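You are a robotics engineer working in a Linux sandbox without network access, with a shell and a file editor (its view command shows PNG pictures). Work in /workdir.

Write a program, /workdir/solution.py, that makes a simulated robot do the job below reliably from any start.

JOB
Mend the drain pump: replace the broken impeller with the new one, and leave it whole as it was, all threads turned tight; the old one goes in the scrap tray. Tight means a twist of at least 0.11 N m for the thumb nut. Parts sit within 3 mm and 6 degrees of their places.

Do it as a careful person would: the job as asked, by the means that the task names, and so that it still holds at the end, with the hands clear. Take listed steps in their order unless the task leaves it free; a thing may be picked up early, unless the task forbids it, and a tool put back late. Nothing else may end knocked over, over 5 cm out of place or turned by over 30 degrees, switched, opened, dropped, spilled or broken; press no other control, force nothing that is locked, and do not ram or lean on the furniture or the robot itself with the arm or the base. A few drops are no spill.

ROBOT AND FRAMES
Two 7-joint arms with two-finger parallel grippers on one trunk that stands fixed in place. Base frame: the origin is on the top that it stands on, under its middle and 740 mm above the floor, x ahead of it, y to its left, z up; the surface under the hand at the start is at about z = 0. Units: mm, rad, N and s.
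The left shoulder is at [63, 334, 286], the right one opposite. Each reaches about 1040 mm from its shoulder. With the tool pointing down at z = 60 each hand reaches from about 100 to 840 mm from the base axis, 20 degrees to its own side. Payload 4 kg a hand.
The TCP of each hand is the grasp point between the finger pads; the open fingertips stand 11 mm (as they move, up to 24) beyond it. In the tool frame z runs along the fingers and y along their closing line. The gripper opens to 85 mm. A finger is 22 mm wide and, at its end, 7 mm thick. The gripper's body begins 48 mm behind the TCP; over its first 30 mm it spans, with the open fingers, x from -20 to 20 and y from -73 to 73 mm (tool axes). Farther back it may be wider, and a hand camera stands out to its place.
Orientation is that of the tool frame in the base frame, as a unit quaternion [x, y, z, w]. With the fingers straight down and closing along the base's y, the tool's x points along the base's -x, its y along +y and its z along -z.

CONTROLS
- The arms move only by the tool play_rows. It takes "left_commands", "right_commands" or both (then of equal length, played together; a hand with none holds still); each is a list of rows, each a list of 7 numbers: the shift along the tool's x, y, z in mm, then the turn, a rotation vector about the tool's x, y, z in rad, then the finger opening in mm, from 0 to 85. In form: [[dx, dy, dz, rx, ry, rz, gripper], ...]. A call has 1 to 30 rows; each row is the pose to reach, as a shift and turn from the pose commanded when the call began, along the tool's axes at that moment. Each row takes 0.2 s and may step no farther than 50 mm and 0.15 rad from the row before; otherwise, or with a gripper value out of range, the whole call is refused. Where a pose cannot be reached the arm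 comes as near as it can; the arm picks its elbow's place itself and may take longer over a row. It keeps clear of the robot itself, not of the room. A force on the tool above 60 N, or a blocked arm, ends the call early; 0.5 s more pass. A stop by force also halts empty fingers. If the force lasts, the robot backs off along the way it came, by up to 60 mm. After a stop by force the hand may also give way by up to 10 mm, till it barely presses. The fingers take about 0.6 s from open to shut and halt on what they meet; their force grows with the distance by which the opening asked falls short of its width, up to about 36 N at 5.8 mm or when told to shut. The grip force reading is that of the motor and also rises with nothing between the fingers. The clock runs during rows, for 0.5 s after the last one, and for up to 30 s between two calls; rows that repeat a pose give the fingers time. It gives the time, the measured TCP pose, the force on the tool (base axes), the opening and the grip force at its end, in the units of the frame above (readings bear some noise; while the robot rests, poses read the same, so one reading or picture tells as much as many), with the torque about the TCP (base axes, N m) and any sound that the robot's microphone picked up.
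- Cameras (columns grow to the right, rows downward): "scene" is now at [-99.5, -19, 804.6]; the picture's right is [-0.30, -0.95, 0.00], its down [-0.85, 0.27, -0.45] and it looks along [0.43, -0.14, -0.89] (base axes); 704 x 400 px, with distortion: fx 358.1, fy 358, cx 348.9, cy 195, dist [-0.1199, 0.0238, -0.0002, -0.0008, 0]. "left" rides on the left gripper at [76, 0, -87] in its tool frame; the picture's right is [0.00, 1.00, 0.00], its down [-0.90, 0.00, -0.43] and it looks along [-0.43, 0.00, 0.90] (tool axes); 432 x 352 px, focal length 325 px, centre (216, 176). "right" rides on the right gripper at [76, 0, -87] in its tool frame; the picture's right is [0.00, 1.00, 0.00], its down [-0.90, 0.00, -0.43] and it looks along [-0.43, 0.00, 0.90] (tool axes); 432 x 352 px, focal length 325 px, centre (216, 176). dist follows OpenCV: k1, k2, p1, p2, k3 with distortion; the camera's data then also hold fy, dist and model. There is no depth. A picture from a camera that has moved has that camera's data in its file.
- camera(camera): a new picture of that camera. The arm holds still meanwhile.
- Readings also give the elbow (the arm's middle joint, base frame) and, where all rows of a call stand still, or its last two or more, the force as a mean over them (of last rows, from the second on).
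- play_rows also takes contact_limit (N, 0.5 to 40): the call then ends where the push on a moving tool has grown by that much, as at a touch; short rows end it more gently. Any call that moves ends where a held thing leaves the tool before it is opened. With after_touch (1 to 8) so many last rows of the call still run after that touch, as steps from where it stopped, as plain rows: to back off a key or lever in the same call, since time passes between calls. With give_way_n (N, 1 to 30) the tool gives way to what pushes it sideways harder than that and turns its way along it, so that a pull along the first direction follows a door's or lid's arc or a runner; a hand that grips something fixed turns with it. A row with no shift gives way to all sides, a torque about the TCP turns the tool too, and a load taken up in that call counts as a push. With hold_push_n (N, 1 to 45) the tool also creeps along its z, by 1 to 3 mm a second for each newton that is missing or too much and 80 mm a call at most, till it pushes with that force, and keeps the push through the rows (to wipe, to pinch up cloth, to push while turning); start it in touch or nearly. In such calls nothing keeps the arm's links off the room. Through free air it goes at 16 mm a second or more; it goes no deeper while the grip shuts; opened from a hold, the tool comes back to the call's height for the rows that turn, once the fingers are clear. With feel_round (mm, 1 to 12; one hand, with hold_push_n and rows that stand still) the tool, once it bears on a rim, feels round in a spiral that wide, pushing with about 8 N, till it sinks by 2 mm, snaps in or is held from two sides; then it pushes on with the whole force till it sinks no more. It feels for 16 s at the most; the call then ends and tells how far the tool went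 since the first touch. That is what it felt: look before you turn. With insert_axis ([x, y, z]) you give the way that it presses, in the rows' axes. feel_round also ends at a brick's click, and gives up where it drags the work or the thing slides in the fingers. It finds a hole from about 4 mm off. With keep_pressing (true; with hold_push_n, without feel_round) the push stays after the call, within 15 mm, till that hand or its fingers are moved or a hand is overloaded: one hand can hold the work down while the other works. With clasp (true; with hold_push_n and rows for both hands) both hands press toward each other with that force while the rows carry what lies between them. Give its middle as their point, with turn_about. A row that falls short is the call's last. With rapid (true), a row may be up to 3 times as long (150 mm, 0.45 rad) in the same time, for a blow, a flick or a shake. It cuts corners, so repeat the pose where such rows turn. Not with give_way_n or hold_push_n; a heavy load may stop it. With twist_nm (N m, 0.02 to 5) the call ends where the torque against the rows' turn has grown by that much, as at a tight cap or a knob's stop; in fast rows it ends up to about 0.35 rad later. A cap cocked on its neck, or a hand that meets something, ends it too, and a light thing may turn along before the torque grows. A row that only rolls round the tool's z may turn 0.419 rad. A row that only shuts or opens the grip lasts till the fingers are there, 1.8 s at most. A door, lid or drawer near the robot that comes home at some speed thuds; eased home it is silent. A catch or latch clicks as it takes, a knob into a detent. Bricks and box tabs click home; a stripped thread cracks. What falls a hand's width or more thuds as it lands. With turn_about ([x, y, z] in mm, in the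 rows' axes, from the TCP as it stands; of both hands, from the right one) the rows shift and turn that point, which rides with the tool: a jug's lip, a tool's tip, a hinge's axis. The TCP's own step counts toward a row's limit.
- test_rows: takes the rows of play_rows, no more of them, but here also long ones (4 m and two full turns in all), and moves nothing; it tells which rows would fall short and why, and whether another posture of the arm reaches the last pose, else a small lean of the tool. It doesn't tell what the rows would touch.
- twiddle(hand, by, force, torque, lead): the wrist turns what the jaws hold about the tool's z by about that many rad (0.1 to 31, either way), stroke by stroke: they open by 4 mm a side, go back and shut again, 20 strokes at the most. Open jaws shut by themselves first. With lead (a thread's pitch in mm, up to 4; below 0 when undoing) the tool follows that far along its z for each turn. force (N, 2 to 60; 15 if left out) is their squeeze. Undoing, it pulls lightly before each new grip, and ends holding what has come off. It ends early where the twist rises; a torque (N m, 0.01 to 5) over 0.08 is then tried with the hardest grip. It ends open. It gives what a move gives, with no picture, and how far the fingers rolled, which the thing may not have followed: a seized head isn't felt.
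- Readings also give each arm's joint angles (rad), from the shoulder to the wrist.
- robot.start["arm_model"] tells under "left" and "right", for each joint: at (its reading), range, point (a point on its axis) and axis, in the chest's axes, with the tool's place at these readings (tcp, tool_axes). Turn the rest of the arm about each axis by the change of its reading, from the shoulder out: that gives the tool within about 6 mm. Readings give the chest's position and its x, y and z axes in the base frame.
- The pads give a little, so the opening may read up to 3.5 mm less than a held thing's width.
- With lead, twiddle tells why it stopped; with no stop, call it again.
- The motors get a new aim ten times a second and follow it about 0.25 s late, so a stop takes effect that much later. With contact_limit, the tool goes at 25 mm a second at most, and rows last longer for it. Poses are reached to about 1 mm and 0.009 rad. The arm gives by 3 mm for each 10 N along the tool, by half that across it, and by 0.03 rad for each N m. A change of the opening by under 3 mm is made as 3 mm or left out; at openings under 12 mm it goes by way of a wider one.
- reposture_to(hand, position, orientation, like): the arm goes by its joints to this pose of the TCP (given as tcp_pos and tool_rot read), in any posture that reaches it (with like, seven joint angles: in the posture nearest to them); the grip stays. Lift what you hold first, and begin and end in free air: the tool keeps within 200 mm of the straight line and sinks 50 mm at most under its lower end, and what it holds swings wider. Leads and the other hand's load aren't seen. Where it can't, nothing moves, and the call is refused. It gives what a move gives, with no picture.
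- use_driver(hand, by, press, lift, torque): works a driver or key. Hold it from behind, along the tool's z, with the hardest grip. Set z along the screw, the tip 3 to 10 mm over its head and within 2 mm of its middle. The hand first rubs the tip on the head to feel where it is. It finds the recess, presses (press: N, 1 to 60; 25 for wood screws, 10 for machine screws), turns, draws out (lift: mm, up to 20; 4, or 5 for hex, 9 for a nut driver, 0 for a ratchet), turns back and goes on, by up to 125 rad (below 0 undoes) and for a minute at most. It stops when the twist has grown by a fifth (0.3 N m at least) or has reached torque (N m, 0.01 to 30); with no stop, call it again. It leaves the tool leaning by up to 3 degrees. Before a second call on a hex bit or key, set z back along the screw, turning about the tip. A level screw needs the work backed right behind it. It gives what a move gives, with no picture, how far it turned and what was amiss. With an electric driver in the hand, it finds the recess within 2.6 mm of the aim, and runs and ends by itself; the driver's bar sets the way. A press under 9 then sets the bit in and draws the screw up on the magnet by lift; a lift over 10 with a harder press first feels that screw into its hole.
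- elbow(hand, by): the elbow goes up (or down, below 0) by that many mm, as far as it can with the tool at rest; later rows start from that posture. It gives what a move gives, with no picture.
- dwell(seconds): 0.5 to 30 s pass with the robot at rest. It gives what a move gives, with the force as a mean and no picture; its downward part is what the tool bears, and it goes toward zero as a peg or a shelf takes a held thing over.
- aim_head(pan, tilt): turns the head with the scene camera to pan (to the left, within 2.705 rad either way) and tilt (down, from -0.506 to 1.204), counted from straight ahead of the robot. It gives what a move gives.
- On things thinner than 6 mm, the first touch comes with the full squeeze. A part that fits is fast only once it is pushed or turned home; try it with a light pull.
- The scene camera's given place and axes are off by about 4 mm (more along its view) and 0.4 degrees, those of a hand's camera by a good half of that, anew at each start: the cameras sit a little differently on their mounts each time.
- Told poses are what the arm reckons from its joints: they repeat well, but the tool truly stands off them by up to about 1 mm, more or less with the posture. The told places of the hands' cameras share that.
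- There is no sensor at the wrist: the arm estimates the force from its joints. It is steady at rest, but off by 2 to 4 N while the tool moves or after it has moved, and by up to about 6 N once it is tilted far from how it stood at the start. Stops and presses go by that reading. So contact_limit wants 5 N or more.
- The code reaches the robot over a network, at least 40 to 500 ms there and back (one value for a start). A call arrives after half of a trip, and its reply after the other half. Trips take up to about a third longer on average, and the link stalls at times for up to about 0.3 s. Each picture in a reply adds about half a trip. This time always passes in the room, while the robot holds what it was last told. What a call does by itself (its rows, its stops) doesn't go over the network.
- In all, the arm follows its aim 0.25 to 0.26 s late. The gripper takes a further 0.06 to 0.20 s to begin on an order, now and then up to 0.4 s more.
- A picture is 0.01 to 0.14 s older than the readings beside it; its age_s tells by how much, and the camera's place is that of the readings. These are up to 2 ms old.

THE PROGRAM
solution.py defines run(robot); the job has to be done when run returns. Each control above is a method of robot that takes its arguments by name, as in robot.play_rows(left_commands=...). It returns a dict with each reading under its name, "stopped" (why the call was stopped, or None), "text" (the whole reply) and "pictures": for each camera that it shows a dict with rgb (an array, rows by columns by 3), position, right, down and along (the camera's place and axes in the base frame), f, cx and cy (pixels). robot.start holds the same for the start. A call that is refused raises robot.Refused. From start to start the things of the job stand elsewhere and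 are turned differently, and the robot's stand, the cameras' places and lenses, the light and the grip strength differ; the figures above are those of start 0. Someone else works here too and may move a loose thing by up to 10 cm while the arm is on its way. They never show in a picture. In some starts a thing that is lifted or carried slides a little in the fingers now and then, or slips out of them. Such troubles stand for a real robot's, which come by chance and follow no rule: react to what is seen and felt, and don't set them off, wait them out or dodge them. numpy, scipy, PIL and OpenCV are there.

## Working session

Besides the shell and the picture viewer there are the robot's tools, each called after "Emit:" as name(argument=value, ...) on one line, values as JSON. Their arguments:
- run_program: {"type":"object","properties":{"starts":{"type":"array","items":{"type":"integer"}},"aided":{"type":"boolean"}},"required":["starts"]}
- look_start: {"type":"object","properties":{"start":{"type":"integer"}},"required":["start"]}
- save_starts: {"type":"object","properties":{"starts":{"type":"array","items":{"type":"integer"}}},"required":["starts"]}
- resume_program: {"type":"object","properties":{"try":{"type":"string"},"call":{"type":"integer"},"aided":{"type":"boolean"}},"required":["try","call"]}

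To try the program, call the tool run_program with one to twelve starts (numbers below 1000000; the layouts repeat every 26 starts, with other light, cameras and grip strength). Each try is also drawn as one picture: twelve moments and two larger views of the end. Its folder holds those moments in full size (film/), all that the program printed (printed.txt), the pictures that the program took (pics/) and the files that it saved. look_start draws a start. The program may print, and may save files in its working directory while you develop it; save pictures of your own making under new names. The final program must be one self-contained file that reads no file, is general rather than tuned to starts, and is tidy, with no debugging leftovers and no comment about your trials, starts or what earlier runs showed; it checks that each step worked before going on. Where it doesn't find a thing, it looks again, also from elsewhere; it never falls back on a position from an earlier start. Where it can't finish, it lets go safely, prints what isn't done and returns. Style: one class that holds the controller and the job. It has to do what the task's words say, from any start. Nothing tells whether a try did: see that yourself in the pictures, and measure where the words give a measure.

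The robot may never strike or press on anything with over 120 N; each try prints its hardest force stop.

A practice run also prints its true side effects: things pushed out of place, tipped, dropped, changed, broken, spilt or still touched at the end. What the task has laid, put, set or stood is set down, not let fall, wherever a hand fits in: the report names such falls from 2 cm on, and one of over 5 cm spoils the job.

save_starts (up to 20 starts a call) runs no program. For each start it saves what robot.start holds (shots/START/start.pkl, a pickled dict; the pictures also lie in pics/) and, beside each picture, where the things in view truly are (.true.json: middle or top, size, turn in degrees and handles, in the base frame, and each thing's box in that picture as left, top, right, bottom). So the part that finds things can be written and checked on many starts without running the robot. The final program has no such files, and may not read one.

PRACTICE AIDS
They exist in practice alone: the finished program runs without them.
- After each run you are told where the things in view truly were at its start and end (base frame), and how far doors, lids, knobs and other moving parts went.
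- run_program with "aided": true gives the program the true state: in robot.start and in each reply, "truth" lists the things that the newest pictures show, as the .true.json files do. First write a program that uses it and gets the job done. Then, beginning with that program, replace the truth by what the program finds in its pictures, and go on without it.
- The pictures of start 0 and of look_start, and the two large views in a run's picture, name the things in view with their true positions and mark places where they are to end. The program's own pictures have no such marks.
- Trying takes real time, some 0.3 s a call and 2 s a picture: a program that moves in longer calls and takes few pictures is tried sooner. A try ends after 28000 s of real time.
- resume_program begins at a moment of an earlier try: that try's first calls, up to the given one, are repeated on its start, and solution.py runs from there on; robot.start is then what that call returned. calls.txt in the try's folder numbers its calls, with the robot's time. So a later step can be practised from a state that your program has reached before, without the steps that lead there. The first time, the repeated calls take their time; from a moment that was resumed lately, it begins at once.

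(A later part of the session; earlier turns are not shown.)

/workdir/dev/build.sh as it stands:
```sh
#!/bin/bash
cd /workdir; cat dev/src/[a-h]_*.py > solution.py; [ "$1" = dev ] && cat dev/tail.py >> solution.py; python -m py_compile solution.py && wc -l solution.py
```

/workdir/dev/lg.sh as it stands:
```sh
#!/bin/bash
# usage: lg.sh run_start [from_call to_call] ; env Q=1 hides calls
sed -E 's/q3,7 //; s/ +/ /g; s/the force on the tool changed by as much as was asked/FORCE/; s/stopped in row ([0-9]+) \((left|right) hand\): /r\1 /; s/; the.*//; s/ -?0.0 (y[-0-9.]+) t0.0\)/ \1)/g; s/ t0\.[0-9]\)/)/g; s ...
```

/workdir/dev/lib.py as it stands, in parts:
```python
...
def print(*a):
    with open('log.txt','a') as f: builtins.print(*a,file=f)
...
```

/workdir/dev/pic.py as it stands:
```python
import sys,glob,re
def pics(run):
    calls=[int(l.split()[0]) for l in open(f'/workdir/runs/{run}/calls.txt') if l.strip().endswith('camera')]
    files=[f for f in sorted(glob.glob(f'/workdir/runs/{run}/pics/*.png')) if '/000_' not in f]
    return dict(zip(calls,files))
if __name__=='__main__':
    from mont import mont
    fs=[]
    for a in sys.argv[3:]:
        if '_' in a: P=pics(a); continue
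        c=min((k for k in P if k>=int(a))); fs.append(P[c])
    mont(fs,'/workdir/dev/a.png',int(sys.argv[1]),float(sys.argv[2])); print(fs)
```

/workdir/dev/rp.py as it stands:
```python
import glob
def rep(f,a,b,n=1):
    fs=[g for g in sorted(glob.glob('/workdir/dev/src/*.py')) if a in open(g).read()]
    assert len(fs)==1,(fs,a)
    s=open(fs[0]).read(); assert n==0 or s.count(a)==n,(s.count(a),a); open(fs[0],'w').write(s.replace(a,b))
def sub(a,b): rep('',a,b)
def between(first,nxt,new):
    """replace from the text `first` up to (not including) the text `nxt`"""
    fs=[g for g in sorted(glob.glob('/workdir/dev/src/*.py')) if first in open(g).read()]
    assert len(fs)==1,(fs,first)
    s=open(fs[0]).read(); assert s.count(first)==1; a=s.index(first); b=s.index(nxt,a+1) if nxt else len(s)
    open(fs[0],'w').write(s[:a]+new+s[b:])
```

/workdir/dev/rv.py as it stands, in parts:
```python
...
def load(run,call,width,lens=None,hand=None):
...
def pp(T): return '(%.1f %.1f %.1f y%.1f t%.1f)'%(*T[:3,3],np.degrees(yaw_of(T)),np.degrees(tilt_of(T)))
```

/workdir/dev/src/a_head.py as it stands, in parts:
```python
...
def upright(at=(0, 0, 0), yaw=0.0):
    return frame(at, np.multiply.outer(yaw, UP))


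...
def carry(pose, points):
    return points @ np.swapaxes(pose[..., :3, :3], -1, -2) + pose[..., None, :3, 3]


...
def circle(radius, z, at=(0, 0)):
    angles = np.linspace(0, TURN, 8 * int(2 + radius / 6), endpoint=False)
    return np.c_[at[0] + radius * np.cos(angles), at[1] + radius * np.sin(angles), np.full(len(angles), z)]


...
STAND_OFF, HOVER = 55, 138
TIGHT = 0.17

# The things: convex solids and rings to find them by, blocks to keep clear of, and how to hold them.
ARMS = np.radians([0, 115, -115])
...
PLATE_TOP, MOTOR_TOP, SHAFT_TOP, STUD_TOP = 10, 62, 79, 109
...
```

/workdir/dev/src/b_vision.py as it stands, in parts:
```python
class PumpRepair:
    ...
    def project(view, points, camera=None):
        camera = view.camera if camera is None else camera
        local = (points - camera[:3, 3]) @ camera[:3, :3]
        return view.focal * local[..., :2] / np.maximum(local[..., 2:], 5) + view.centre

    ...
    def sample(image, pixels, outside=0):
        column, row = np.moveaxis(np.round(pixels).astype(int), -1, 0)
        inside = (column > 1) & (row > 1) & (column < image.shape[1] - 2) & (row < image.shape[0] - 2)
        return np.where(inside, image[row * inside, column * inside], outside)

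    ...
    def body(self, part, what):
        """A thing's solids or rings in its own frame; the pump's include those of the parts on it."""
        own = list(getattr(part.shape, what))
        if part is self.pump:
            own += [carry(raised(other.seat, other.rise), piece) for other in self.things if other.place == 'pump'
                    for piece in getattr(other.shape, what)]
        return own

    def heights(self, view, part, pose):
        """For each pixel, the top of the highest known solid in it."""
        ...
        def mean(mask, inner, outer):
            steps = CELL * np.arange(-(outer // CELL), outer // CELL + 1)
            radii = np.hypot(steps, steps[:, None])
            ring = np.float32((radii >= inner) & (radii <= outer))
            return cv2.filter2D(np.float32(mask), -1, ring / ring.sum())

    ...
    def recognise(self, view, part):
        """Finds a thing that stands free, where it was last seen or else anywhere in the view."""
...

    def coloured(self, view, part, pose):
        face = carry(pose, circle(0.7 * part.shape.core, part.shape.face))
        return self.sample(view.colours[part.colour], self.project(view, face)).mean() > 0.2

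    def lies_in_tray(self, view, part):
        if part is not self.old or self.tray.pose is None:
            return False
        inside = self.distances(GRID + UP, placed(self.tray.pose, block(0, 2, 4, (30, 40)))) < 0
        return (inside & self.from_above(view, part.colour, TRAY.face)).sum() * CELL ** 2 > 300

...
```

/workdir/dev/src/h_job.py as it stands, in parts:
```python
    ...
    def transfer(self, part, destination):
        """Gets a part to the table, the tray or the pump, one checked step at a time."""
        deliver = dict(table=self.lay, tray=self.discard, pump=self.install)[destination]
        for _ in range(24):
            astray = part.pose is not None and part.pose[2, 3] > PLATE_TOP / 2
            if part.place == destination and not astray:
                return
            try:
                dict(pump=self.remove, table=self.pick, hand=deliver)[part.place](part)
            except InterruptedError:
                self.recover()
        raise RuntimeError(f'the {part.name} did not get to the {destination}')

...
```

Emit:
run_program(starts=[0,4,7,11,13,15,6,20,8,10,3,19], aided=true)

```text
start 0: the program ran to its end; ended at 420 s after 224 calls; force stops 0; side effects: none; picture: runs/031_start0/film.png
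truly, at the start (base frame, mm): new impeller middle [271.0, -99.0, 11.0], turned -113.0 degrees; pump chamber middle [160.0, -200.0, 76.0], turned -90.0 degrees; inlet cover middle [175.0, -200.0, 108.0], turned -90.0 degrees; thumb nut middle [210.0, -200.0, 104.0], turned -90.0 degrees; thumb nut middle [139.0, -155.0, 104.0], turned -90.0 degrees; thumb nut middle [139.0, -245.0, 104.0], turned -90.0 degrees; scrap tray top [183.0, 92.0, 4.0], turned -98.0 degrees; leaflet middle [461.0, -259.0, 133.0], turned -94.0 degrees
truly, at the end (base frame, mm): new impeller middle [272.0, -98.0, 11.0], turned -109.0 degrees; pump chamber middle [164.0, -179.0, 76.0], turned -90.0 degrees; inlet cover middle [179.0, -179.0, 108.0], turned -90.0 degrees; thumb nut middle [300.0, -190.0, 8.0], turned -110.0 degrees; thumb nut middle [143.0, -133.0, 104.0], turned -90.0 degrees; thumb nut middle [143.0, -224.0, 104.0], turned -90.0 degrees; scrap tray top [183.0, 92.0, 4.0], turned -98.0 degrees; pump motor middle [164.0, -179.0, 55.0], turned -90.0 degrees; leaflet middle [461.0, -259.0, 133.0], turned -94.0 degrees; scrap tray middle [183.0, 92.0, 13.0], turned -98.0 degrees
['z62 ok', 'z-0 ok', 'z0 ok', 'z10 ok', 'z10 ok']

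start 4: the program did not end by itself; ended at 15815 s after 16248 calls; force stops 1, the hardest at 66 N; side effects: dp motor was pushed out of place; picture: runs/031_start4/film.png
truly, at the start (base frame, mm): new impeller middle [81.0, 70.0, 11.0], turned -22.0 degrees; pump chamber middle [184.0, 241.0, 76.0], turned -135.0 degrees; inlet cover middle [194.0, 230.0, 108.0], turned -135.0 degrees; thumb nut middle [219.0, 205.0, 104.0], turned -135.0 degrees; thumb nut middle [201.0, 287.0, 104.0], turned -135.0 degrees; thumb nut middle [137.0, 223.0, 104.0], turned -135.0 degrees; scrap tray top [342.0, 353.0, 4.0], turned -139.0 degrees; leaflet middle [327.0, 82.0, 133.0], turned -137.0 degrees; scrap tray middle [342.0, 353.0, 13.0], turned -139.0 degrees; pump motor middle [184.0, 240.0, 55.0], turned -135.0 degrees
truly, at the end (base frame, mm): new impeller middle [88.0, 58.0, 11.0], turned -21.0 degrees; pump chamber middle [192.0, 302.0, 76.0], turned 14.0 degrees; inlet cover middle [189.0, 316.0, 108.0], turned 14.0 degrees; thumb nut middle [388.0, 234.0, 10.0], turned 179.0 degrees; thumb nut middle [154.0, 271.0, 104.0], turned 15.0 degrees; thumb nut middle [242.0, 293.0, 104.0], turned 10.0 degrees; scrap tray top [420.0, 384.0, 4.0], turned -160.0 degrees; pump motor middle [192.0, 303.0, 55.0], turned 14.0 degrees; scrap tray middle [420.0, 384.0, 13.0], turned -160.0 degrees; leaflet middle [385.0, 41.0, 133.0], turned -125.0 degrees

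start 7: the program ran to its end; ended at 317 s after 137 calls; force stops 0; side effects: none; picture: runs/031_start7/film.png
truly, at the start (base frame, mm): new impeller middle [22.0, 151.0, 11.0], turned -27.0 degrees; pump chamber middle [160.0, 0.0, 76.0], turned -90.0 degrees; inlet cover middle [174.0, 0.0, 108.0], turned -90.0 degrees; thumb nut middle [210.0, 0.0, 104.0], turned -90.0 degrees; thumb nut middle [139.0, 45.0, 104.0], turned -90.0 degrees; thumb nut middle [139.0, -45.0, 104.0], turned -90.0 degrees; scrap tray top [124.0, 174.0, 4.0], turned -84.0 degrees; leaflet middle [502.0, 67.0, 133.0], turned -90.0 degrees; pump motor middle [160.0, 0.0, 55.0], turned -90.0 degrees; scrap tray middle [124.0, 174.0, 13.0], turned -84.0 degrees
truly, at the end (base frame, mm): new impeller middle [22.0, 151.0, 11.0], turned -27.0 degrees; pump chamber middle [160.0, 0.0, 76.0], turned -90.0 degrees; inlet cover middle [175.0, 0.0, 108.0], turned -90.0 degrees; thumb nut middle [238.0, -5.0, 10.0], turned 51.0 degrees; thumb nut middle [139.0, 45.0, 104.0], turned -90.0 degrees; thumb nut middle [139.0, -45.0, 104.0], turned -90.0 degrees; scrap tray top [124.0, 174.0, 4.0], turned -84.0 degrees; pump motor middle [161.0, 0.0, 55.0], turned -90.0 degrees; scrap tray middle [124.0, 174.0, 13.0], turned -84.0 degrees; leaflet middle [502.0, 67.0, 133.0], turned -90.0 degrees
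['r 80 a 350 z 0: not picked']

start 11: the program ran to its end; ended at 419 s after 202 calls; force stops 0; side effects: none; picture: runs/031_start11/film.png
truly, at the start (base frame, mm): new impeller middle [-1.0, 209.0, 11.0], turned 62.0 degrees; pump chamber middle [113.0, 170.0, 76.0], turned -135.0 degrees; inlet cover middle [123.0, 159.0, 108.0], turned -135.0 degrees; thumb nut middle [149.0, 134.0, 104.0], turned -135.0 degrees; thumb nut middle [130.0, 217.0, 104.0], turned -135.0 degrees; thumb nut middle [66.0, 153.0, 104.0], turned -135.0 degrees; scrap tray top [298.0, 389.0, 4.0], turned -107.0 degrees; leaflet middle [369.0, 75.0, 133.0], turned -147.0 degrees; scrap tray middle [298.0, 389.0, 13.0], turned -107.0 degrees; pump motor middle [113.0, 170.0, 55.0], turned -135.0 degrees
truly, at the end (base frame, mm): new impeller middle [-1.0, 209.0, 11.0], turned 62.0 degrees; pump chamber middle [113.0, 170.0, 76.0], turned -135.0 degrees; inlet cover middle [124.0, 159.0, 108.0], turned -135.0 degrees; thumb nut middle [210.0, 321.0, 8.0], turned -1.0 degrees; thumb nut middle [131.0, 217.0, 104.0], turned -135.0 degrees; thumb nut middle [67.0, 152.0, 104.0], turned -135.0 degrees; scrap tray top [298.0, 389.0, 4.0], turned -107.0 degrees; scrap tray middle [298.0, 389.0, 13.0], turned -107.0 degrees; pump motor middle [113.0, 170.0, 55.0], turned -135.0 degrees; leaflet middle [369.0, 75.0, 133.0], turned -147.0 degrees
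['z10 ok', 'z-0 ok', 'z10 ok', 'z62 ok', 'z62 ok']

start 13: the program ran to its end; ended at 760 s after 413 calls; force stops 0; side effects: none; picture: runs/031_start13/film.png
truly, at the start (base frame, mm): new impeller middle [104.0, 168.0, 11.0], turned -165.0 degrees; pump chamber middle [90.0, -150.0, 76.0], turned 90.0 degrees; inlet cover middle [76.0, -150.0, 108.0], turned 90.0 degrees; thumb nut middle [40.0, -150.0, 104.0], turned 90.0 degrees; thumb nut middle [111.0, -195.0, 104.0], turned 90.0 degrees; thumb nut middle [111.0, -105.0, 104.0], turned 90.0 degrees; scrap tray top [239.0, -333.0, 4.0], turned 122.0 degrees; scrap tray middle [239.0, -333.0, 13.0], turned 122.0 degrees
truly, at the end (base frame, mm): new impeller middle [104.0, 168.0, 11.0], turned -165.0 degrees; pump chamber middle [89.0, -150.0, 76.0], turned 91.0 degrees; inlet cover middle [75.0, -150.0, 108.0], turned 91.0 degrees; thumb nut middle [41.0, -129.0, 73.0], turned 4.0 degrees; thumb nut middle [111.0, -195.0, 104.0], turned 91.0 degrees; thumb nut middle [110.0, -105.0, 104.0], turned 91.0 degrees; broken impeller middle [89.0, -150.0, 74.0], turned 91.0 degrees; scrap tray top [239.0, -333.0, 4.0], turned 122.0 degrees; pump motor middle [89.0, -150.0, 55.0], turned 91.0 degrees; leaflet middle [-191.0, -190.0, 133.0], turned 84.0 degrees; scrap tray middle [239.0, -333.0, 13.0], turned 122.0 degrees
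['z-0 ok', 'z62 ok', 'z-0 ok', 'z10 ok', 'r 53 a 333 z 62: not picked']

start 15: the program ran to its end; ended at 367 s after 179 calls; force stops 0; side effects: none; picture: runs/031_start15/film.png
truly, at the start (base frame, mm): new impeller middle [195.0, -296.0, 11.0], turned -162.0 degrees; pump chamber middle [160.0, -100.0, 76.0], turned -90.0 degrees; inlet cover middle [174.0, -100.0, 108.0], turned -90.0 degrees; thumb nut middle [210.0, -100.0, 104.0], turned -90.0 degrees; thumb nut middle [139.0, -55.0, 104.0], turned -90.0 degrees; thumb nut middle [139.0, -145.0, 104.0], turned -90.0 degrees; scrap tray top [20.0, 153.0, 4.0], turned -126.0 degrees; leaflet middle [350.0, -215.0, 133.0], turned -86.0 degrees; pump motor middle [160.0, -100.0, 55.0], turned -90.0 degrees
truly, at the end (base frame, mm): 
['z62 ok', 'z62 ok', 'z-0 ok', 'z62 ok', 'z-0 ok']

start 6: the program ran to its end; ended at 776 s after 487 calls; force stops 0; side effects: none; picture: runs/031_start6/film.png
truly, at the start (base frame, mm): new impeller middle [237.0, -364.0, 11.0], turned 176.0 degrees; pump chamber middle [184.0, -241.0, 76.0], turned -45.0 degrees; inlet cover middle [194.0, -230.0, 108.0], turned -45.0 degrees; thumb nut middle [219.0, -205.0, 104.0], turned -45.0 degrees; thumb nut middle [137.0, -223.0, 104.0], turned -45.0 degrees; thumb nut middle [201.0, -287.0, 104.0], turned -45.0 degrees; scrap tray top [58.0, -126.0, 4.0], turned 138.0 degrees; leaflet middle [433.0, -79.0, 133.0], turned -47.0 degrees
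truly, at the end (base frame, mm): new impeller middle [237.0, -364.0, 11.0], turned 176.0 degrees; pump chamber middle [184.0, -241.0, 76.0], turned -45.0 degrees; inlet cover middle [194.0, -230.0, 108.0], turned -45.0 degrees; thumb nut middle [152.0, -149.0, 11.0], turned -154.0 degrees; thumb nut middle [137.0, -223.0, 104.0], turned -45.0 degrees; thumb nut middle [201.0, -287.0, 104.0], turned -45.0 degrees; scrap tray top [54.0, -122.0, 4.0], turned 144.0 degrees; pump motor middle [184.0, -240.0, 55.0], turned -45.0 degrees; scrap tray middle [54.0, -122.0, 13.0], turned 144.0 degrees; leaflet middle [433.0, -79.0, 133.0], turned -47.0 degrees
['z-0 ok', 'z-0 ok', 'r 48 a 46 z 62: not picked']

start 20: the program ran to its end; ended at 619 s after 394 calls; force stops 0; side effects: dp nut0 on the floor; picture: runs/031_start20/film.png
truly, at the start (base frame, mm): new impeller middle [243.0, 328.0, 11.0], turned 114.0 degrees; pump chamber middle [90.0, 150.0, 76.0], turned 90.0 degrees; inlet cover middle [76.0, 150.0, 108.0], turned 90.0 degrees; thumb nut middle [40.0, 150.0, 104.0], turned 90.0 degrees; thumb nut middle [111.0, 105.0, 104.0], turned 90.0 degrees; thumb nut middle [111.0, 195.0, 104.0], turned 90.0 degrees; broken impeller middle [90.0, 150.0, 74.0], turned 90.0 degrees; scrap tray top [172.0, -115.0, 4.0], turned 120.0 degrees; scrap tray middle [172.0, -115.0, 13.0], turned 120.0 degrees; pump motor middle [90.0, 150.0, 55.0], turned 90.0 degrees
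truly, at the end (base frame, mm): new impeller middle [243.0, 328.0, 11.0], turned 114.0 degrees; pump chamber middle [90.0, 150.0, 76.0], turned 90.0 degrees; inlet cover middle [75.0, 150.0, 108.0], turned 90.0 degrees; thumb nut middle [-359.0, 155.0, -729.0], turned 13.0 degrees; thumb nut middle [111.0, 105.0, 104.0], turned 90.0 degrees; thumb nut middle [111.0, 196.0, 104.0], turned 90.0 degrees; broken impeller middle [90.0, 150.0, 74.0], turned 90.0 degrees; scrap tray top [172.0, -115.0, 4.0], turned 120.0 degrees; pump motor middle [90.0, 150.0, 55.0], turned 90.0 degrees; scrap tray middle [172.0, -115.0, 13.0], turned 120.0 degrees; leaflet middle [-184.0, 186.0, 133.0], turned 82.0 degrees
['z62 ok', 'z62 ok', 'z-0 ok', 'z-0 ok', 'z0 ok']

start 8: the program did not end by itself; ended at 14208 s after 33128 calls; force stops 0; side effects: none; picture: runs/031_start8/film.png
truly, at the start (base frame, mm): new impeller middle [144.0, 55.0, 11.0], turned 129.0 degrees; pump chamber middle [160.0, 200.0, 76.0], turned -90.0 degrees; inlet cover middle [174.0, 200.0, 108.0], turned -90.0 degrees; thumb nut middle [210.0, 200.0, 104.0], turned -90.0 degrees; thumb nut middle [139.0, 245.0, 104.0], turned -90.0 degrees; thumb nut middle [139.0, 155.0, 104.0], turned -90.0 degrees; leaflet middle [464.0, 173.0, 133.0], turned -73.0 degrees; pump motor middle [160.0, 200.0, 55.0], turned -90.0 degrees; scrap tray middle [206.0, 479.0, 13.0], turned -112.0 degrees
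truly, at the end (base frame, mm): new impeller middle [144.0, 55.0, 11.0], turned 129.0 degrees; pump chamber middle [174.0, 186.0, 76.0], turned -90.0 degrees; inlet cover middle [188.0, 186.0, 108.0], turned -90.0 degrees; thumb nut middle [9.0, 63.0, 8.0], turned -139.0 degrees; thumb nut middle [152.0, 231.0, 104.0], turned -90.0 degrees; pump motor middle [174.0, 186.0, 55.0], turned -90.0 degrees

start 10: the program ran to its end; ended at 602 s after 337 calls; force stops 0; side effects: none; picture: runs/031_start10/film.png
truly, at the start (base frame, mm): new impeller middle [-4.0, 156.0, 11.0], turned -130.0 degrees; pump chamber middle [184.0, 241.0, 76.0], turned -135.0 degrees; inlet cover middle [194.0, 230.0, 108.0], turned -135.0 degrees; thumb nut middle [219.0, 205.0, 104.0], turned -135.0 degrees; thumb nut middle [201.0, 287.0, 104.0], turned -135.0 degrees; thumb nut middle [137.0, 223.0, 104.0], turned -135.0 degrees; leaflet middle [439.0, 32.0, 133.0], turned -143.0 degrees; scrap tray middle [199.0, 509.0, 13.0], turned -136.0 degrees; pump motor middle [184.0, 240.0, 55.0], turned -135.0 degrees
truly, at the end (base frame, mm): new impeller middle [-4.0, 156.0, 11.0], turned -130.0 degrees; pump chamber middle [185.0, 240.0, 76.0], turned -135.0 degrees; inlet cover middle [195.0, 230.0, 108.0], turned -135.0 degrees; thumb nut middle [202.0, 287.0, 104.0], turned -134.0 degrees; thumb nut middle [138.0, 223.0, 104.0], turned -134.0 degrees; leaflet middle [439.0, 32.0, 133.0], turned -143.0 degrees
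['z10 ok', 'r 83 a 54 z 10: the thumb nut 1 is not to be found']

start 3: the program ran to its end; ended at 389 s after 207 calls; force stops 0; side effects: none; picture: runs/031_start3/film.png
truly, at the start (base frame, mm): new impeller middle [6.0, -242.0, 11.0], turned 15.0 degrees; pump chamber middle [160.0, -100.0, 76.0], turned -90.0 degrees; inlet cover middle [174.0, -100.0, 108.0], turned -90.0 degrees; thumb nut middle [210.0, -100.0, 104.0], turned -90.0 degrees; thumb nut middle [139.0, -55.0, 104.0], turned -90.0 degrees; thumb nut middle [139.0, -145.0, 104.0], turned -90.0 degrees; scrap tray top [5.0, 134.0, 4.0], turned -67.0 degrees; leaflet middle [415.0, -221.0, 133.0], turned -102.0 degrees
truly, at the end (base frame, mm): new impeller middle [6.0, -242.0, 11.0], turned 15.0 degrees; pump chamber middle [160.0, -100.0, 76.0], turned -90.0 degrees; inlet cover middle [175.0, -100.0, 108.0], turned -90.0 degrees; thumb nut middle [196.0, -235.0, 8.0], turned 61.0 degrees; thumb nut middle [140.0, -55.0, 104.0], turned -90.0 degrees; thumb nut middle [139.0, -146.0, 104.0], turned -90.0 degrees; scrap tray top [5.0, 134.0, 4.0], turned -67.0 degrees; pump motor middle [161.0, -100.0, 55.0], turned -90.0 degrees; leaflet middle [416.0, -222.0, 133.0], turned -102.0 degrees; scrap tray middle [5.0, 134.0, 13.0], turned -67.0 degrees
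['z10 ok', 'z-0 ok', 'z62 ok', 'z10 ok', 'z62 ok']

start 19: the program ran to its end; ended at 623 s after 355 calls; force stops 0; side effects: none; picture: runs/031_start19/film.png
truly, at the start (base frame, mm): new impeller middle [337.0, -527.0, 11.0], turned -123.0 degrees; pump chamber middle [184.0, -241.0, 76.0], turned -45.0 degrees; inlet cover middle [194.0, -230.0, 108.0], turned -45.0 degrees; thumb nut middle [219.0, -205.0, 104.0], turned -45.0 degrees; thumb nut middle [137.0, -223.0, 104.0], turned -45.0 degrees; thumb nut middle [201.0, -287.0, 104.0], turned -45.0 degrees; scrap tray top [59.0, -122.0, 4.0], turned -65.0 degrees; leaflet middle [300.0, 56.0, 133.0], turned -33.0 degrees
truly, at the end (base frame, mm): pump chamber middle [184.0, -240.0, 76.0], turned -45.0 degrees; inlet cover middle [194.0, -230.0, 108.0], turned -45.0 degrees; thumb nut middle [189.0, -204.0, 73.0], turned -19.0 degrees; thumb nut middle [137.0, -223.0, 104.0], turned -45.0 degrees; thumb nut middle [201.0, -287.0, 104.0], turned -45.0 degrees; scrap tray top [59.0, -122.0, 4.0], turned -65.0 degrees; leaflet middle [300.0, 56.0, 133.0], turned -33.0 degrees
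['z62 ok', 'z-0 ok', 'r 50 a 33 z 62: the thumb nut 1 is not to be found']
```

```bash
cd /workdir; ls runs | tail -15; cmp solution.py runs/031_start0/solution.py && echo same; for r in runs/031_*; do tail -1 $r/log.txt | cut -c1-120; done
```

```text
028_start30
029_start30
030_start30
031_start0
031_start10
031_start11
031_start13
031_start15
031_start19
031_start20
031_start3
031_start4
031_start6
031_start7
031_start8
same
END t420 calls 224 pics 44 real 1198
END t602 calls 337 pics 90 real 1350
END t419 calls 202 pics 35 real 1104
END t759 calls 413 pics 101 real 1638
END t366 calls 179 pics 31 real 997
END t619 calls 355 pics 83 real 1391
END t618 calls 394 pics 82 real 1438
END t389 calls 207 pics 39 real 1060
     lies_in_tray = False 
END t776 calls 487 pics 153 real 1625
END t316 calls 137 pics 33 real 847
  > find thumb nut 1  t14208 real 27999
```

```bash
cd /workdir; dev/build.sh; for s in 4 8 20; do echo "=== $s"; head -1500 runs/031_start$s/log.txt | grep -n -E "DROP|RECOVERED" | head -12; done; echo; head -700 runs/031_start4/log.txt > /tmp/l4.txt; mkdir -p runs/tmp4; cp /tmp/l4.txt runs/tmp4/log.txt; Q=1 W=170 dev/lg.sh tmp4 70 260 | head -120
```

```text
1292 solution.py
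=== 4
111:DROP 0 r 56 a 68 (237.3 261.7 62.0 y-44.6 t0.0)
141:RECOVERED 0
155:DROP 1 r 82 a 303 (169.4 158.9 10.0 y-44.6 t0.0)
289:RECOVERED 1
303:DROP 2 r 52 a 318 (188.1 187.7 62.0 y-44.6 t0.0)
313:RECOVERED 2
=== 8
156:DROP 0 r 80 a 254 (153.1 110.3 10.0 y0.1 t0.0)
175:RECOVERED 0
=== 20
113:DROP 0 r 53 a 57 (60.6 105.1 62.0 y-179.9 t0.0)
144:RECOVERED 0
158:DROP 1 r 48 a 313 (56.2 185.0 62.0 y-179.9 t0.0)
283:RECOVERED 1
296:DROP 2 r 78 a 321 (28.8 199.0 10.0 y-179.9 t0.0)
331:RECOVERED 2
460:DROP 3 r 51 a 29 (44.8 125.0 62.0 y-179.9 t0.0)
484:RECOVERED 3
505:DROP 4 r 78 a 217 (152.2 196.7 10.0 y-179.9 t0.0)
585:RECOVERED 4

 rec pump (185.4 239.6 y-44.6) true (185.0 240.0 y-45.0) 0.74
> lay nut 1 t215
 hold nut 1 (0.3 0.2 30.1 y-70.2) at (134.5 109.5 54.8 y-44.9) true (134.0 110.0 55.0 y76.0) 0.55 0.57 0.49 0.49 0.47 0.49 0.58 0.49 0.49 0.46 0.49 0.58 0.49 0.49 0.46 0.
 #76 t225 n15 cl5 (134.7 110.0 29.7 y-115.2) F [0.0 -0.8 2.1] w20.7 -0.0 -0.3 E118,-58,603 STOP r15 FORCE
 lower = -0.43 
 > put nut 1 table t225
> pick nut 1 t228
 rec nut 1 (135.4 109.7 y-44.4) true (135.0 110.0 y76.0) 0.58
DROP 0 r 56 a 68 (237.3 261.7 62.0 y-44.6)
> recover t242
 > find nut 1 t244
 lies_in_tray = False 
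 rec nut 1 (233.1 263.1 62.0 y-104.7) true (232.0 264.0 62.0 y12.0) 0.59
> pick nut 1 t246
 rec nut 1 (233.0 263.2 62.0 y-104.4) true (232.0 264.0 62.0 y12.0) 0.63
> lay nut 1 t255
 hold nut 1 (-0.2 0.1 27.8 y-75.1) at (136.4 109.7 53.9 y-104.9) true (136.0 110.0 54.0 y12.0) 0.56 0.59 0.51 0.51 0.46 0.51 0.60 0.51 0.52 0.46 0.51 0.59 0.51 0.50 0.38 
 #100 t266 n15 cl5 (135.8 110.6 27.8 y-180.0) F [-1.0 -0.6 1.2] w20.7 0.1 -1.3 E102,-55,602 STOP r15 FORCE
 lower = -0.20 
 > put nut 1 table t266
RECOVERED 0
> pick nut 1 t268
 rec nut 1 (136.2 110.0 y-104.8) true (135.0 110.0 y12.0) 0.56
DROP 1 r 82 a 303 (169.4 158.9 10.0 y-44.6)
> recover t281
 > find nut 1 t283
 lies_in_tray = False 
 rec nut 1 False (170.3 159.1 y-75.8) true (109.0 194.0 -5.0 y1.0) 0.19 0.28 0.02 0.04 0.02 0.04
 lies_in_tray = False 
 rec nut 1 False (170.3 159.1 y-75.8) true (109.0 194.0 -5.0 y1.0) 0.12 0.00 0.00 0.16 0.00
 lies_in_tray = False 
 rec nut 1 (139.9 221.8 62.0 y-0.1) true (138.0 223.0 96.0 y-45.0) 0.12 0.39 0.39
> pick nut 1 t311
 rec nut 1 (139.5 221.7 62.0 y-0.2) true (138.0 223.0 96.0 y-45.0) 0.45 0.33 0.16 0.00
> lay nut 1 t320
 #140 t325 n7 (112.7 126.5 122.1 y-14.7 t1.1) F [1.3 -3.3 -14.0] w20.4 -0.6 1.0 E179,-115,627 STOP r7 the force on the tool passed its limit at 66 N (the reading stops so
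 travel failed (135.2 110.0 83.5 y-15.0)
 #141 test right hand would fall short: row 7, 8, 9, 10, 11, 12, 13, 14, 15, 16, 17, 18 (row 7: the arm would meet the other arm; short by 10.0 mm and 0.052 rad; another 
 travel failed (255.0 334.8 83.5 y-105.0)
 travel failed (135.1 109.9 83.5 y-45.0)
 #148 t342 n18 (260.4 332.1 99.4 y-136.1 t4.0) F [-1.5 -1.2 -5.5] w18.0 0.0 -0.5 E165,25,485 STOP r18 the arm was blocked (hand on something outside)
 travel failed (254.9 334.9 83.5 y-135.0)
 hold nut 1 (0.0 0.0 28.5 y-0.0) at (133.8 112.1 58.3 y15.0) true (119.0 108.0 96.0 y-55.0) 0.14 0.19 0.36 0.29 0.38 0.32 0.23 0.35 0.31 0.40 0.30 0.28 0.35 0.30 0.41 0.3
 looks_bare = False 
> lay nut 1 t349
 hold nut 1 (0.0 0.0 28.5 y-0.0) at (256.3 334.6 58.4 y-105.3) true (260.0 349.0 96.0 y-177.0) 0.16 0.18 0.31 0.26 0.39 0.29 0.21 0.32 0.28 0.39 0.29 0.22 0.36 0.30 0.37 
 looks_bare = False 
> lay nut 1 t360
 hold nut 1 (1.9 -0.9 27.8 y-0.4 t23.5) at (285.9 294.2 58.9 y-134.2 t23.5) true (295.0 302.0 96.0 y154.0) 0.19 0.21 0.35 0.29 0.40 0.29 0.25 0.33 0.29 0.40 0.32 0.24 0.3
 looks_bare = False 
> lay nut 1 t366
 back_out = False 
 travel failed (-162.3 -159.7 76.7 y-30.0 t23.6)
 travel failed (222.3 364.7 76.7 y150.0 t23.6)
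 travel failed (292.6 281.9 76.7 y-45.0 t23.6)
 back_out = False 
 travel failed (-277.4 -123.1 76.7 y-45.0 t23.6)
 back_out = False 
 travel failed (-165.3 -167.3 76.7 y-15.0 t23.6)
 #168 t381 n15 (244.0 317.7 167.6 y-126.0 t5.6) F [-0.5 -0.3 0.5] w0.0 -0.1 -0.3 E187,30,461 STOP r3 the held thing left the tool
> recover t381
 > find nut 1 t383
 #170 t385 elbo r (247.4 318.2 208.1 y-126.2 t5.8) F [0.5 -0.3 -1.9] w30.9 -0.1 -0.3 E188,46,424 right hand out of reach, approached as far as the arm can: row 1 | stops 
 lies_in_tray = False 
 rec nut 1 (129.4 247.0 62.0 y0.0) true (154.0 271.0 96.0 y105.0) 0.11 0.01 0.22 0.20 0.22 0.38 0.31 0.00
> pick nut 1 t386
 > find nut 1 t386
 lies_in_tray = False 
 rec nut 1 (128.9 256.8 62.0 y-0.0) true (154.0 271.0 96.0 y105.0) 0.37 -0.00 0.03 0.13 0.17 0.35 0.17
 reach_for = False 
> pick nut 1 t389
 > find nut 1 t389
 lies_in_tray = False 
 rec nut 1 False (128.9 256.8 62.0 y-0.0) true (154.0 271.0 96.0 y105.0) 0.35 0.00 0.24 0.00 0.18 0.35 0.32
 lies_in_tray = False 
 rec nut 1 (105.8 182.5 y0.2) true (106.0 183.0 y-2.0) 0.14 0.42 0.35 0.00
 reach_for = False 
> pick nut 1 t410
 rec nut 1 (105.6 182.2 y0.0) true (106.0 183.0 y-2.0) 0.46 0.46
> lay nut 1 t420
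 hold nut 1 (0.1 0.8 28.3 y44.5 t7.8) at (312.9 265.0 54.4 y-104.8) true (311.0 265.0 54.0 y-116.0) 0.39 0.38 0.43 0.43 0.32 0.45 0.39 0.39 0.46 0.27 0.47 0.37 0.40 0.44 
 #203 t435 n15 cl5 (313.2 263.3 27.2 y-60.0 t8.0) F [-1.5 -0.9 0.9] w23.1 -0.3 0.7 E230,16,453 STOP r15 FORCE
 lower = -0.50 
 > put nut 1 table t435
RECOVERED 1
> pick nut 1 t437
 rec nut 1 (313.8 261.3 y-105.0) true (313.0 260.0 -2.0 y-117.0) 0.46 0.44
DROP 2 r 52 a 318 (188.1 187.7 62.0 y-44.6)
> recover t449
 > find nut 1 t451
 lies_in_tray = False 
 rec nut 1 (52.6 111.9 y0.0) true (52.0 113.0 y172.0) 0.06 0.57 0.24 0.26 0.38
RECOVERED 2
> pick nut 1 t456
 rec nut 1 (52.5 112.5 y0.3) true (52.0 113.0 y172.0) 0.57
 #228 t471 n13 (187.7 103.0 173.0 y-105.0) F [-1.0 -1.4 -1.1] w0.0 -0.2 -0.1 E150,-155,658 STOP r8 the held thing left the tool
> recover t471
 > find nut 1 t474
 lies_in_tray = False 
 rec nut 1 False (188.5 102.0 y-30.3) true (154.0 271.0 96.0 y105.0) 0.03
 lies_in_tray = False 
 rec nut 1 (226.2 278.7 62.0 y-0.1) true (242.0 293.0 96.0 y100.0) 0.03 0.37 0.05 0.24
> pick nut 1 t490
 rec nut 1 False (226.2 278.7 62.0 y-0.1) true (242.0 293.0 96.0 y100.0) 0.20 0.23 0.16 0.21 0.00 0.23
 > find nut 1 t494
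 lies_in_tray = False 
 rec nut 1 (124.5 268.4 62.0 y0.1) true (154.0 271.0 96.0 y105.0) 0.20 0.22 0.40 0.29 0.02
 reach_for = False 
> pick nut 1 t496
 #251 test right hand would fall short: row 5 (row 5: the arm would meet the other arm; short by 42.0 mm and 0.0 rad; no clear posture reaches the last pose from here; it
 #252 test right hand would fall short: row 8 (row 8: the arm would meet the other arm; short by 42.0 mm and 0.0 rad; no clear posture reaches the last pose from here; it
 #253 test right hand would fall short: row 10 (row 10: the arm would meet the other arm; short by 42.0 mm and 0.0 rad; no clear posture reaches the last pose from here; 
 back_out = False 
 travel failed (134.3 265.8 144.5 y165.1 t8.0)
 > find nut 1 t496
 lies_in_tray = False 
 rec nut 1 False (124.5 268.4 62.0 y0.1) true (154.0 271.0 96.0 y105.0) 0.00 0.26 0.13 0.26 0.21 0.17
```

```bash
cd /workdir; rm -rf runs/tmp4; cat dev/rv.py; python - <<'E'
import re,glob,numpy as np
rows=[]
for f in sorted(glob.glob('/workdir/runs/031_*/log.txt')):
    n=0
    for k,l in enumerate(open(f)):
        if k>900: break
        m=re.search(r'#(\d+) camera',l)
        if m: n=int(m[1])
        m=re.search(r'rec thumb nut 1 True \((\S+) (\S+) (\S+) \S+ \S+\) (?:true \((\S+) (\S+) (\S+) \S+ \S+\))? ?(.*)',l)
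        if m:
            p=np.array([float(x) for x in m.groups()[:3]]); t=np.array([float(x) for x in m.groups()[3:6]]) if m[4] else np.full(3,999.)
            sc=max(map(float,m[7].split())); rows.append((f.split('/')[3][4:],n,p[2].round(),np.hypot(*(p-t)[:2]).round(1),(t[2]-p[2]).round(),sc))
for z in (62,10,0):
    good=[r[5] for r in rows if r[2]==z and r[3]<4 and abs(r[4])<1.5]; print(z,'true',len(good),np.sort(good)[:12])
    print('  false',[(r[0],r[1],float(r[3]),float(r[4]),r[5]) for r in rows if r[2]==z and not(r[3]<4 and abs(r[4])<1.5)][:45])
E
```

```text
"""replay pictures of a run offline"""
from tv import *
from pic import pics
def load(run,call,width,lens=None,hand=None):
    P=pics(run); f=P[min(k for k in P if k>=call)]; d=json.load(open(f[:-4]+'.json')); d['rgb']=cv2.imread(f)[...,::-1]
    cam=f[:-4].split('_')[-1]
    st=pickle.load(open('/workdir/shots/0/start.pkl','rb')); j=PumpRepair(Record(start=dict(st))); j.hand=j.main=cam
    txt=open(f'/workdir/runs/{run}/log.txt').read(); m=re.search(r'lens \[(.*?)\] \[(.*?)\]',txt)
    if m and cam!='scene': j.lens[cam]=frame(np.array(m.group(1).split(),float),np.array(m.group(2).split(),float)/1000)
    j.reading[cam+'_gripper_width']=width
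    v=j.develop(d,cam)
    if cam!='scene': j.reading[cam+'_tcp_pos']=v.tool[:3,3]; j.reading[cam+'_tool_rot']=Rotation.from_matrix(v.tool[:3,:3]).as_quat()
    return j,v
def pp(T): return '(%.1f %.1f %.1f y%.1f t%.1f)'%(*T[:3,3],np.degrees(yaw_of(T)),np.degrees(tilt_of(T)))
62 true 32 [0.39 0.43 0.48 0.48 0.49 0.51 0.52 0.52 0.52 0.53 0.53 0.53]
  false [('start13', 244, 2.0, -3.0, 0.41), ('start13', 323, 1.2, -3.0, 0.37), ('start13', 410, 0.7, -3.0, 0.38), ('start19', 142, 1.1, -4.0, 0.4), ('start19', 169, 1.1, -4.0, 0.38), ('start19', 172, 0.9, -4.0, 0.37), ('start19', 175, 1.0, -4.0, 0.39), ('start4', 131, 2.2, 34.0, 0.39), ('start4', 134, 2.0, 34.0, 0.45), ('start4', 173, 34.4, 34.0, 0.38), ('start4', 176, 28.8, 34.0, 0.37), ('start4', 244, 21.3, 34.0, 0.37), ('start4', 250, 29.6, 34.0, 0.4), ('start4', 269, 20.7, 34.0, 0.42), ('start4', 275, 11.9, 34.0, 0.44), ('start4', 281, 30.8, 34.0, 0.39), ('start4', 296, 20.5, 34.0, 0.39), ('start4', 302, 29.3, 34.0, 0.39), ('start4', 317, 20.5, 34.0, 0.41), ('start4', 323, 29.2, 34.0, 0.38), ('start4', 338, 20.3, 34.0, 0.41), ('start4', 344, 29.2, 34.0, 0.39), ('start4', 359, 20.2, 34.0, 0.42), ('start4', 365, 11.2, 34.0, 0.38), ('start4', 371, 31.2, 34.0, 0.43), ('start4', 386, 20.6, 34.0, 0.41), ('start4', 392, 12.4, 34.0, 0.43), ('start4', 398, 14.5, 34.0, 0.39), ('start4', 404, 30.4, 34.0, 0.39), ('start4', 419, 20.6, 34.0, 0.41), ('start4', 425, 12.5, 34.0, 0.42), ('start4', 431, 30.1, 34.0, 0.4), ('start4', 446, 20.2, 34.0, 0.4), ('start4', 452, 12.8, 34.0, 0.39), ('start4', 458, 30.8, 34.0, 0.38), ('start4', 473, 20.2, 34.0, 0.4), ('start4', 479, 29.4, 34.0, 0.4), ('start4', 494, 20.6, 34.0, 0.38), ('start4', 500, 29.1, 34.0, 0.4), ('start4', 515, 21.1, 34.0, 0.38), ('start4', 521, 12.7, 34.0, 0.39), ('start4', 527,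 14.6, 34.0, 0.39), ('start4', 533, 30.1, 34.0, 0.38), ('start4', 548, 20.9, 34.0, 0.41), ('start4', 554, 12.7, 34.0, 0.43)]
10 true 14 [0.4  0.51 0.51 0.51 0.51 0.52 0.53 0.55 0.55 0.56 0.56 0.56]
  false [('start10', 204, 4.9, 0.0, 0.37), ('start13', 155, 2.1, -12.0, 0.42), ('start13', 254, 18.8, 49.0, 0.37), ('start13', 298, 40.4, 49.0, 0.38), ('start13', 326, 19.7, 49.0, 0.38), ('start13', 373, 41.2, 49.0, 0.37), ('start13', 413, 19.4, 49.0, 0.38)]
0 true 141 [0.42 0.45 0.46 0.47 0.47 0.48 0.48 0.48 0.48 0.48 0.48 0.48]
  false [('start0', 159, 1305.7, 999.0, 0.58), ('start0', 162, 1306.5, 999.0, 0.5), ('start13', 141, 1349.3, 999.0, 0.52), ('start13', 144, 1346.3, 999.0, 0.53), ('start13', 158, 1.9, -2.0, 0.47), ('start13', 164, 2.0, -2.0, 0.45), ('start13', 230, 44.3, 59.0, 0.38), ('start15', 169, 1201.6, 999.0, 0.52), ('start15', 179, 1483.8, 999.0, 0.55), ('start20', 214, 2.0, -4.0, 0.42), ('start20', 217, 1.7, -4.0, 0.37), ('start20', 224, 2.1, -5.0, 0.36), ('start20', 230, 2.2, -5.0, 0.39), ('start20', 237, 1.9, -5.0, 0.38), ('start20', 283, 1.8, -5.0, 0.42), ('start20', 299, 1.4, -5.0, 0.42), ('start20', 324, 4.1, -3.0, 0.38), ('start20', 334, 1.1, -3.0, 0.46), ('start20', 394, 51.4, -742.0, 0.36), ('start3', 160, 1471.6, 999.0, 0.5), ('start3', 186, 1472.2, 999.0, 0.48), ('start4', 207, 1.5, -2.0, 0.46), ('start6', 117, 1.8, -3.0, 0.36), ('start6', 135, 1.6, -3.0, 0.44), ('start6', 157, 1.3, -3.0, 0.45), ('start6', 182, 1.5, -3.0, 0.42), ('start6', 206, 1.4, -3.0, 0.4), ('start6', 227, 1.5, -3.0, 0.45), ('start6', 252, 1.6, -3.0, 0.4), ('start6', 276, 1.6, -3.0, 0.4), ('start6', 300, 1.1, -3.0, 0.4), ('start6', 324, 1.3, -3.0, 0.41), ('start6', 348, 1.6, -3.0, 0.43), ('start6', 369, 1.7, -3.0, 0.47), ('start6', 394, 1.8, -3.0, 0.42), ('start6', 400, 2.1, -3.0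, 0.36), ('start6', 403, 1.3, -3.0, 0.36), ('start6', 413, 1.8, -4.0, 0.37), ('start6', 416, 1.4, -4.0, 0.36), ('start6', 419, 1.4, -4.0, 0.38), ('start6', 422, 1.8, -4.0, 0.38), ('start6', 425, 1.7, -4.0, 0.37), ('start6', 463, 1.1, -4.0, 0.38), ('start6', 466, 1.3, -4.0, 0.38), ('start6', 469, 1.7, -4.0, 0.38)]
```

```bash
cd /workdir/dev; python - <<'E'
from rp import *
between('''    def coloured(''','''    def lies_in_tray''','''    def coloured(self, view, part, pose):
        """Whether the thing's colour shows where its face would be, and nothing known hides it there."""
        face = self.project(view, carry(pose, circle(0.7 * part.shape.core, part.shape.face)))
        top = carry(pose, np.concatenate(self.body(part, 'solids')))[:, 2].max()
        return self.sample(view.colours[part.colour] & (self.heights(view, part, pose) < top + 1), face).mean() > 0.2

''')
sub('''        for _ in range(24):
            astray = part.pose is not None and part.pose[2, 3] > PLATE_TOP / 2
            if part.place == destination and not astray:
                return
''','''        deadline = self.reading['time'] + PATIENCE
        for _ in range(24):
            astray = part.pose is not None and part.pose[2, 3] > PLATE_TOP / 2
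            if part.place == destination and not astray:
                return
            if self.reading['time'] > deadline:
                break
''')
sub('''TIGHT = 0.17
''','''TIGHT = 0.17
PATIENCE = 900
''')
E
cat > t19.py <<'E'
from rv import *
import re
def cases(run,maxn=140):
    pump=None; n=0; w=85; out=[]
    for l in open(f'/workdir/runs/{run}/log.txt'):
        m=re.search(r'#(\d+) camera',l)
        if m: n=int(m[1])
        if n>maxn: break
        m=re.search(r' w(\S+) q3',l)
        if m: w=float(m[1])
        m=re.search(r'rec pump True \((\S+) (\S+) \S+ y(\S+)',l)
        if m: pump=upright((float(m[1]),float(m[2]),0),np.radians(float(m[3])))
        m=re.search(r'rec thumb nut 1 True \((\S+) (\S+) (\S+) \S+ \S+\) (?:true \((\S+) (\S+) (\S+) \S+ \S+\))? ?(.*)',l)
        if m and float(m[3])>5 and m[4]: out.append((n,w,pump,np.array(m.groups()[:3],float),np.array(m.groups()[3:6],float)))
    return out
for run,mx in (('031_start4',140),('031_start11',300),('031_start15',300),('031_start0',300)):
    for n,w,pump,p,t in cases(run,mx):
        j,v=load(run,n,w); j.pump.pose=pump; nut=j.nuts[0]; nut.place='table'; nut.pose=None
        r=j.recognise(v,nut); print(run,n,'was',p,'true',t,'now',r and pp(nut.pose),flush=True)
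E
timeout 500 python t19.py
```

```text
031_start4 90 was [233.1 263.1  62. ] true [232. 264.  62.] now False
031_start4 93 was [233.  263.2  62. ] true [232. 264.  62.] now False
031_start4 131 was [139.9 221.8  62. ] true [138. 223.  96.] now False
031_start4 134 was [139.5 221.7  62. ] true [138. 223.  96.] now (229.5 286.1 62.0 y0.0 t0.0)
031_start11 92 was [192.2 180.   10. ] true [192. 181.  10.] now (192.2 180.0 10.0 y0.1 t0.0)
031_start11 95 was [192.4 180.2  10. ] true [192. 181.  10.] now (192.4 180.3 10.0 y-0.6 t0.0)
031_start11 140 was [194.5 180.6  10. ] true [195. 182.  10.] now (194.4 180.6 10.0 y0.3 t0.0)
031_start11 143 was [195.2 181.1  10. ] true [195. 182.  10.] now (195.3 181.1 10.0 y-0.1 t0.0)
031_start11 166 was [165.8 173.9  62. ] true [166. 175.  62.] now (165.8 173.9 62.0 y0.1 t0.0)
031_start11 169 was [165.7 173.8  62. ] true [166. 175.  62.] now (165.7 173.8 62.0 y0.1 t0.0)
031_start11 191 was [ 92.9 124.6  62. ] true [ 93. 126.  62.] now (92.9 124.6 62.0 y0.3 t0.0)
031_start11 194 was [ 93.3 125.1  62. ] true [ 93. 126.  62.] now (93.2 125.1 62.0 y-0.3 t0.0)
031_start15 93 was [ 180.9 -139.1   62. ] true [ 181. -139.   62.] now (180.9 -139.1 62.0 y0.4 t0.0)
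031_start15 96 was [ 181.3 -139.    62. ] true [ 181. -139.   62.] now (181.3 -139.0 62.0 y0.1 t0.0)
031_start15 118 was [ 177.3 -137.3   62. ] true [ 176. -138.   62.] now (177.2 -137.4 62.0 y-0.3 t0.0)
031_start15 121 was [ 175.9 -137.1   62. ] true [ 176. -138.   62.] now (175.9 -137.1 62.0 y0.1 t0.0)
031_start15 155 was [ 187.6 -142.2   62. ] true [ 186. -141.   62.] now (187.5 -142.3 62.0 y-0.1 t0.0)
031_start15 158 was [ 188.  -142.5   62. ] true [ 186. -141.   62.] now (187.9 -142.5 62.0 y0.1 t0.0)
031_start0 122 was [ 187.  -130.5   62. ] true [ 188. -131.   62.] now (187.0 -130.6 62.0 y-0.1 t0.0)
031_start0 125 was [ 187.3 -130.5   62. ] true [ 188. -131.   62.] now (187.2 -130.5 62.0 y0.2 t0.0)
031_start0 186 was [ 211.4 -113.9   10. ] true [ 212. -114.   10.] now (211.3 -113.9 10.0 y-0.1 t0.0)
031_start0 189 was [ 211.4 -114.1   10. ] true [ 212. -114.   10.] now (211.4 -114.1 10.0 y0.2 t0.0)
031_start0 212 was [ 198.  -244.1   10. ] true [ 198. -244.   10.] now (198.0 -244.1 10.0 y0.0 t0.0)
031_start0 215 was [ 198.2 -244.3   10. ] true [ 198. -244.   10.] now (198.2 -244.2 10.0 y0.0 t0.0)
```

```bash
cd /workdir; mkdir -p runs/tmp8; head -330 runs/031_start8/log.txt > runs/tmp8/log.txt; Q=1 W=200 dev/lg.sh tmp8 105 200 | head -70; rm -rf runs/tmp8
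```

```text
 hold nut 1 (0.4 0.0 30.4 y-116.4) at (209.7 318.8 54.1 y15.2) true (210.0 318.0 54.0 y123.0) 0.53 0.54 0.42 0.45 0.39 0.45 0.55 0.43 0.44 0.30 0.45 0.54 0.43 0.44 0.22 0.44
 #108 t262 n15 cl5 (209.7 320.1 29.7 y-100.7) F [-0.1 -0.8 2.0] w20.5 -0.1 0.0 E159,38,464 STOP r15 FORCE
 lower = 0.15 
 > put nut 1 table t262
> pick nut 1 t264
 rec nut 1 (210.8 321.0 y15.6) true (210.0 320.0 y123.0) 0.56
DROP 0 r 80 a 254 (153.1 110.3 10.0 y0.1)
> recover t275
 > find nut 1 t277
 lies_in_tray = False 
 rec nut 1 False (152.4 110.6 y15.0) true (153.0 141.0 96.0 y-0.0) 0.09 0.00 0.22 0.20 0.00
 lies_in_tray = False 
 rec nut 1 (9.3 64.2 y-0.1) true (9.0 63.0 y-49.0) 0.09 0.55 0.16
RECOVERED 0
> pick nut 1 t294
 > find nut 1 t294
 lies_in_tray = False 
 rec nut 1 (9.2 63.8 y-0.1) true (9.0 63.0 y-49.0) 0.50
 reach_for = False 
> pick nut 1 t299
 > find nut 1 t299
 lies_in_tray = False 
 rec nut 1 (9.4 63.8 y0.2) true (9.0 63.0 y-49.0) 0.51
 reach_for = False 
> pick nut 1 t300
 > find nut 1 t300
 lies_in_tray = False 
 rec nut 1 (9.6 63.9 y0.2) true (9.0 63.0 y-49.0) 0.53
 reach_for = False 
> pick nut 1 t302
 > find nut 1 t302
 lies_in_tray = False 
 rec nut 1 (9.3 63.9 y0.2) true (9.0 63.0 y-49.0) 0.50
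 reach_for = False 
> pick nut 1 t303
 > find nut 1 t303
 lies_in_tray = False 
 rec nut 1 (9.2 64.0 y0.2) true (9.0 63.0 y-49.0) 0.51
 reach_for = False 
> pick nut 1 t304
 > find nut 1 t304
 lies_in_tray = False 
 rec nut 1 (9.3 63.8 y0.3) true (9.0 63.0 y-49.0) 0.52
 reach_for = False 
> pick nut 1 t305
 > find nut 1 t305
 lies_in_tray = False 
 rec nut 1 (9.1 63.9 y0.4) true (9.0 63.0 y-49.0) 0.50
 reach_for = False 
> pick nut 1 t307
 > find nut 1 t307
 lies_in_tray = False 
 rec nut 1 (9.0 64.0 y0.5) true (9.0 63.0 y-49.0) 0.52
 reach_for = False 
> pick nut 1 t308
 > find nut 1 t308
 lies_in_tray = False 
 rec nut 1 (9.3 64.0 y0.5) true (9.0 63.0 y-49.0) 0.50
 reach_for = False 
> pick nut 1 t309
 > find nut 1 t309
 lies_in_tray = False 
 rec nut 1 (9.4 64.3 y0.7) true (9.0 63.0 y-49.0) 0.54
 reach_for = False 
> pick nut 1 t310
 > find nut 1 t310
 lies_in_tray = False 
 rec nut 1 (9.3 64.0 y0.9) true (9.0 63.0 y-49.0) 0.50
 reach_for = False 
> pick nut 1 t312
```

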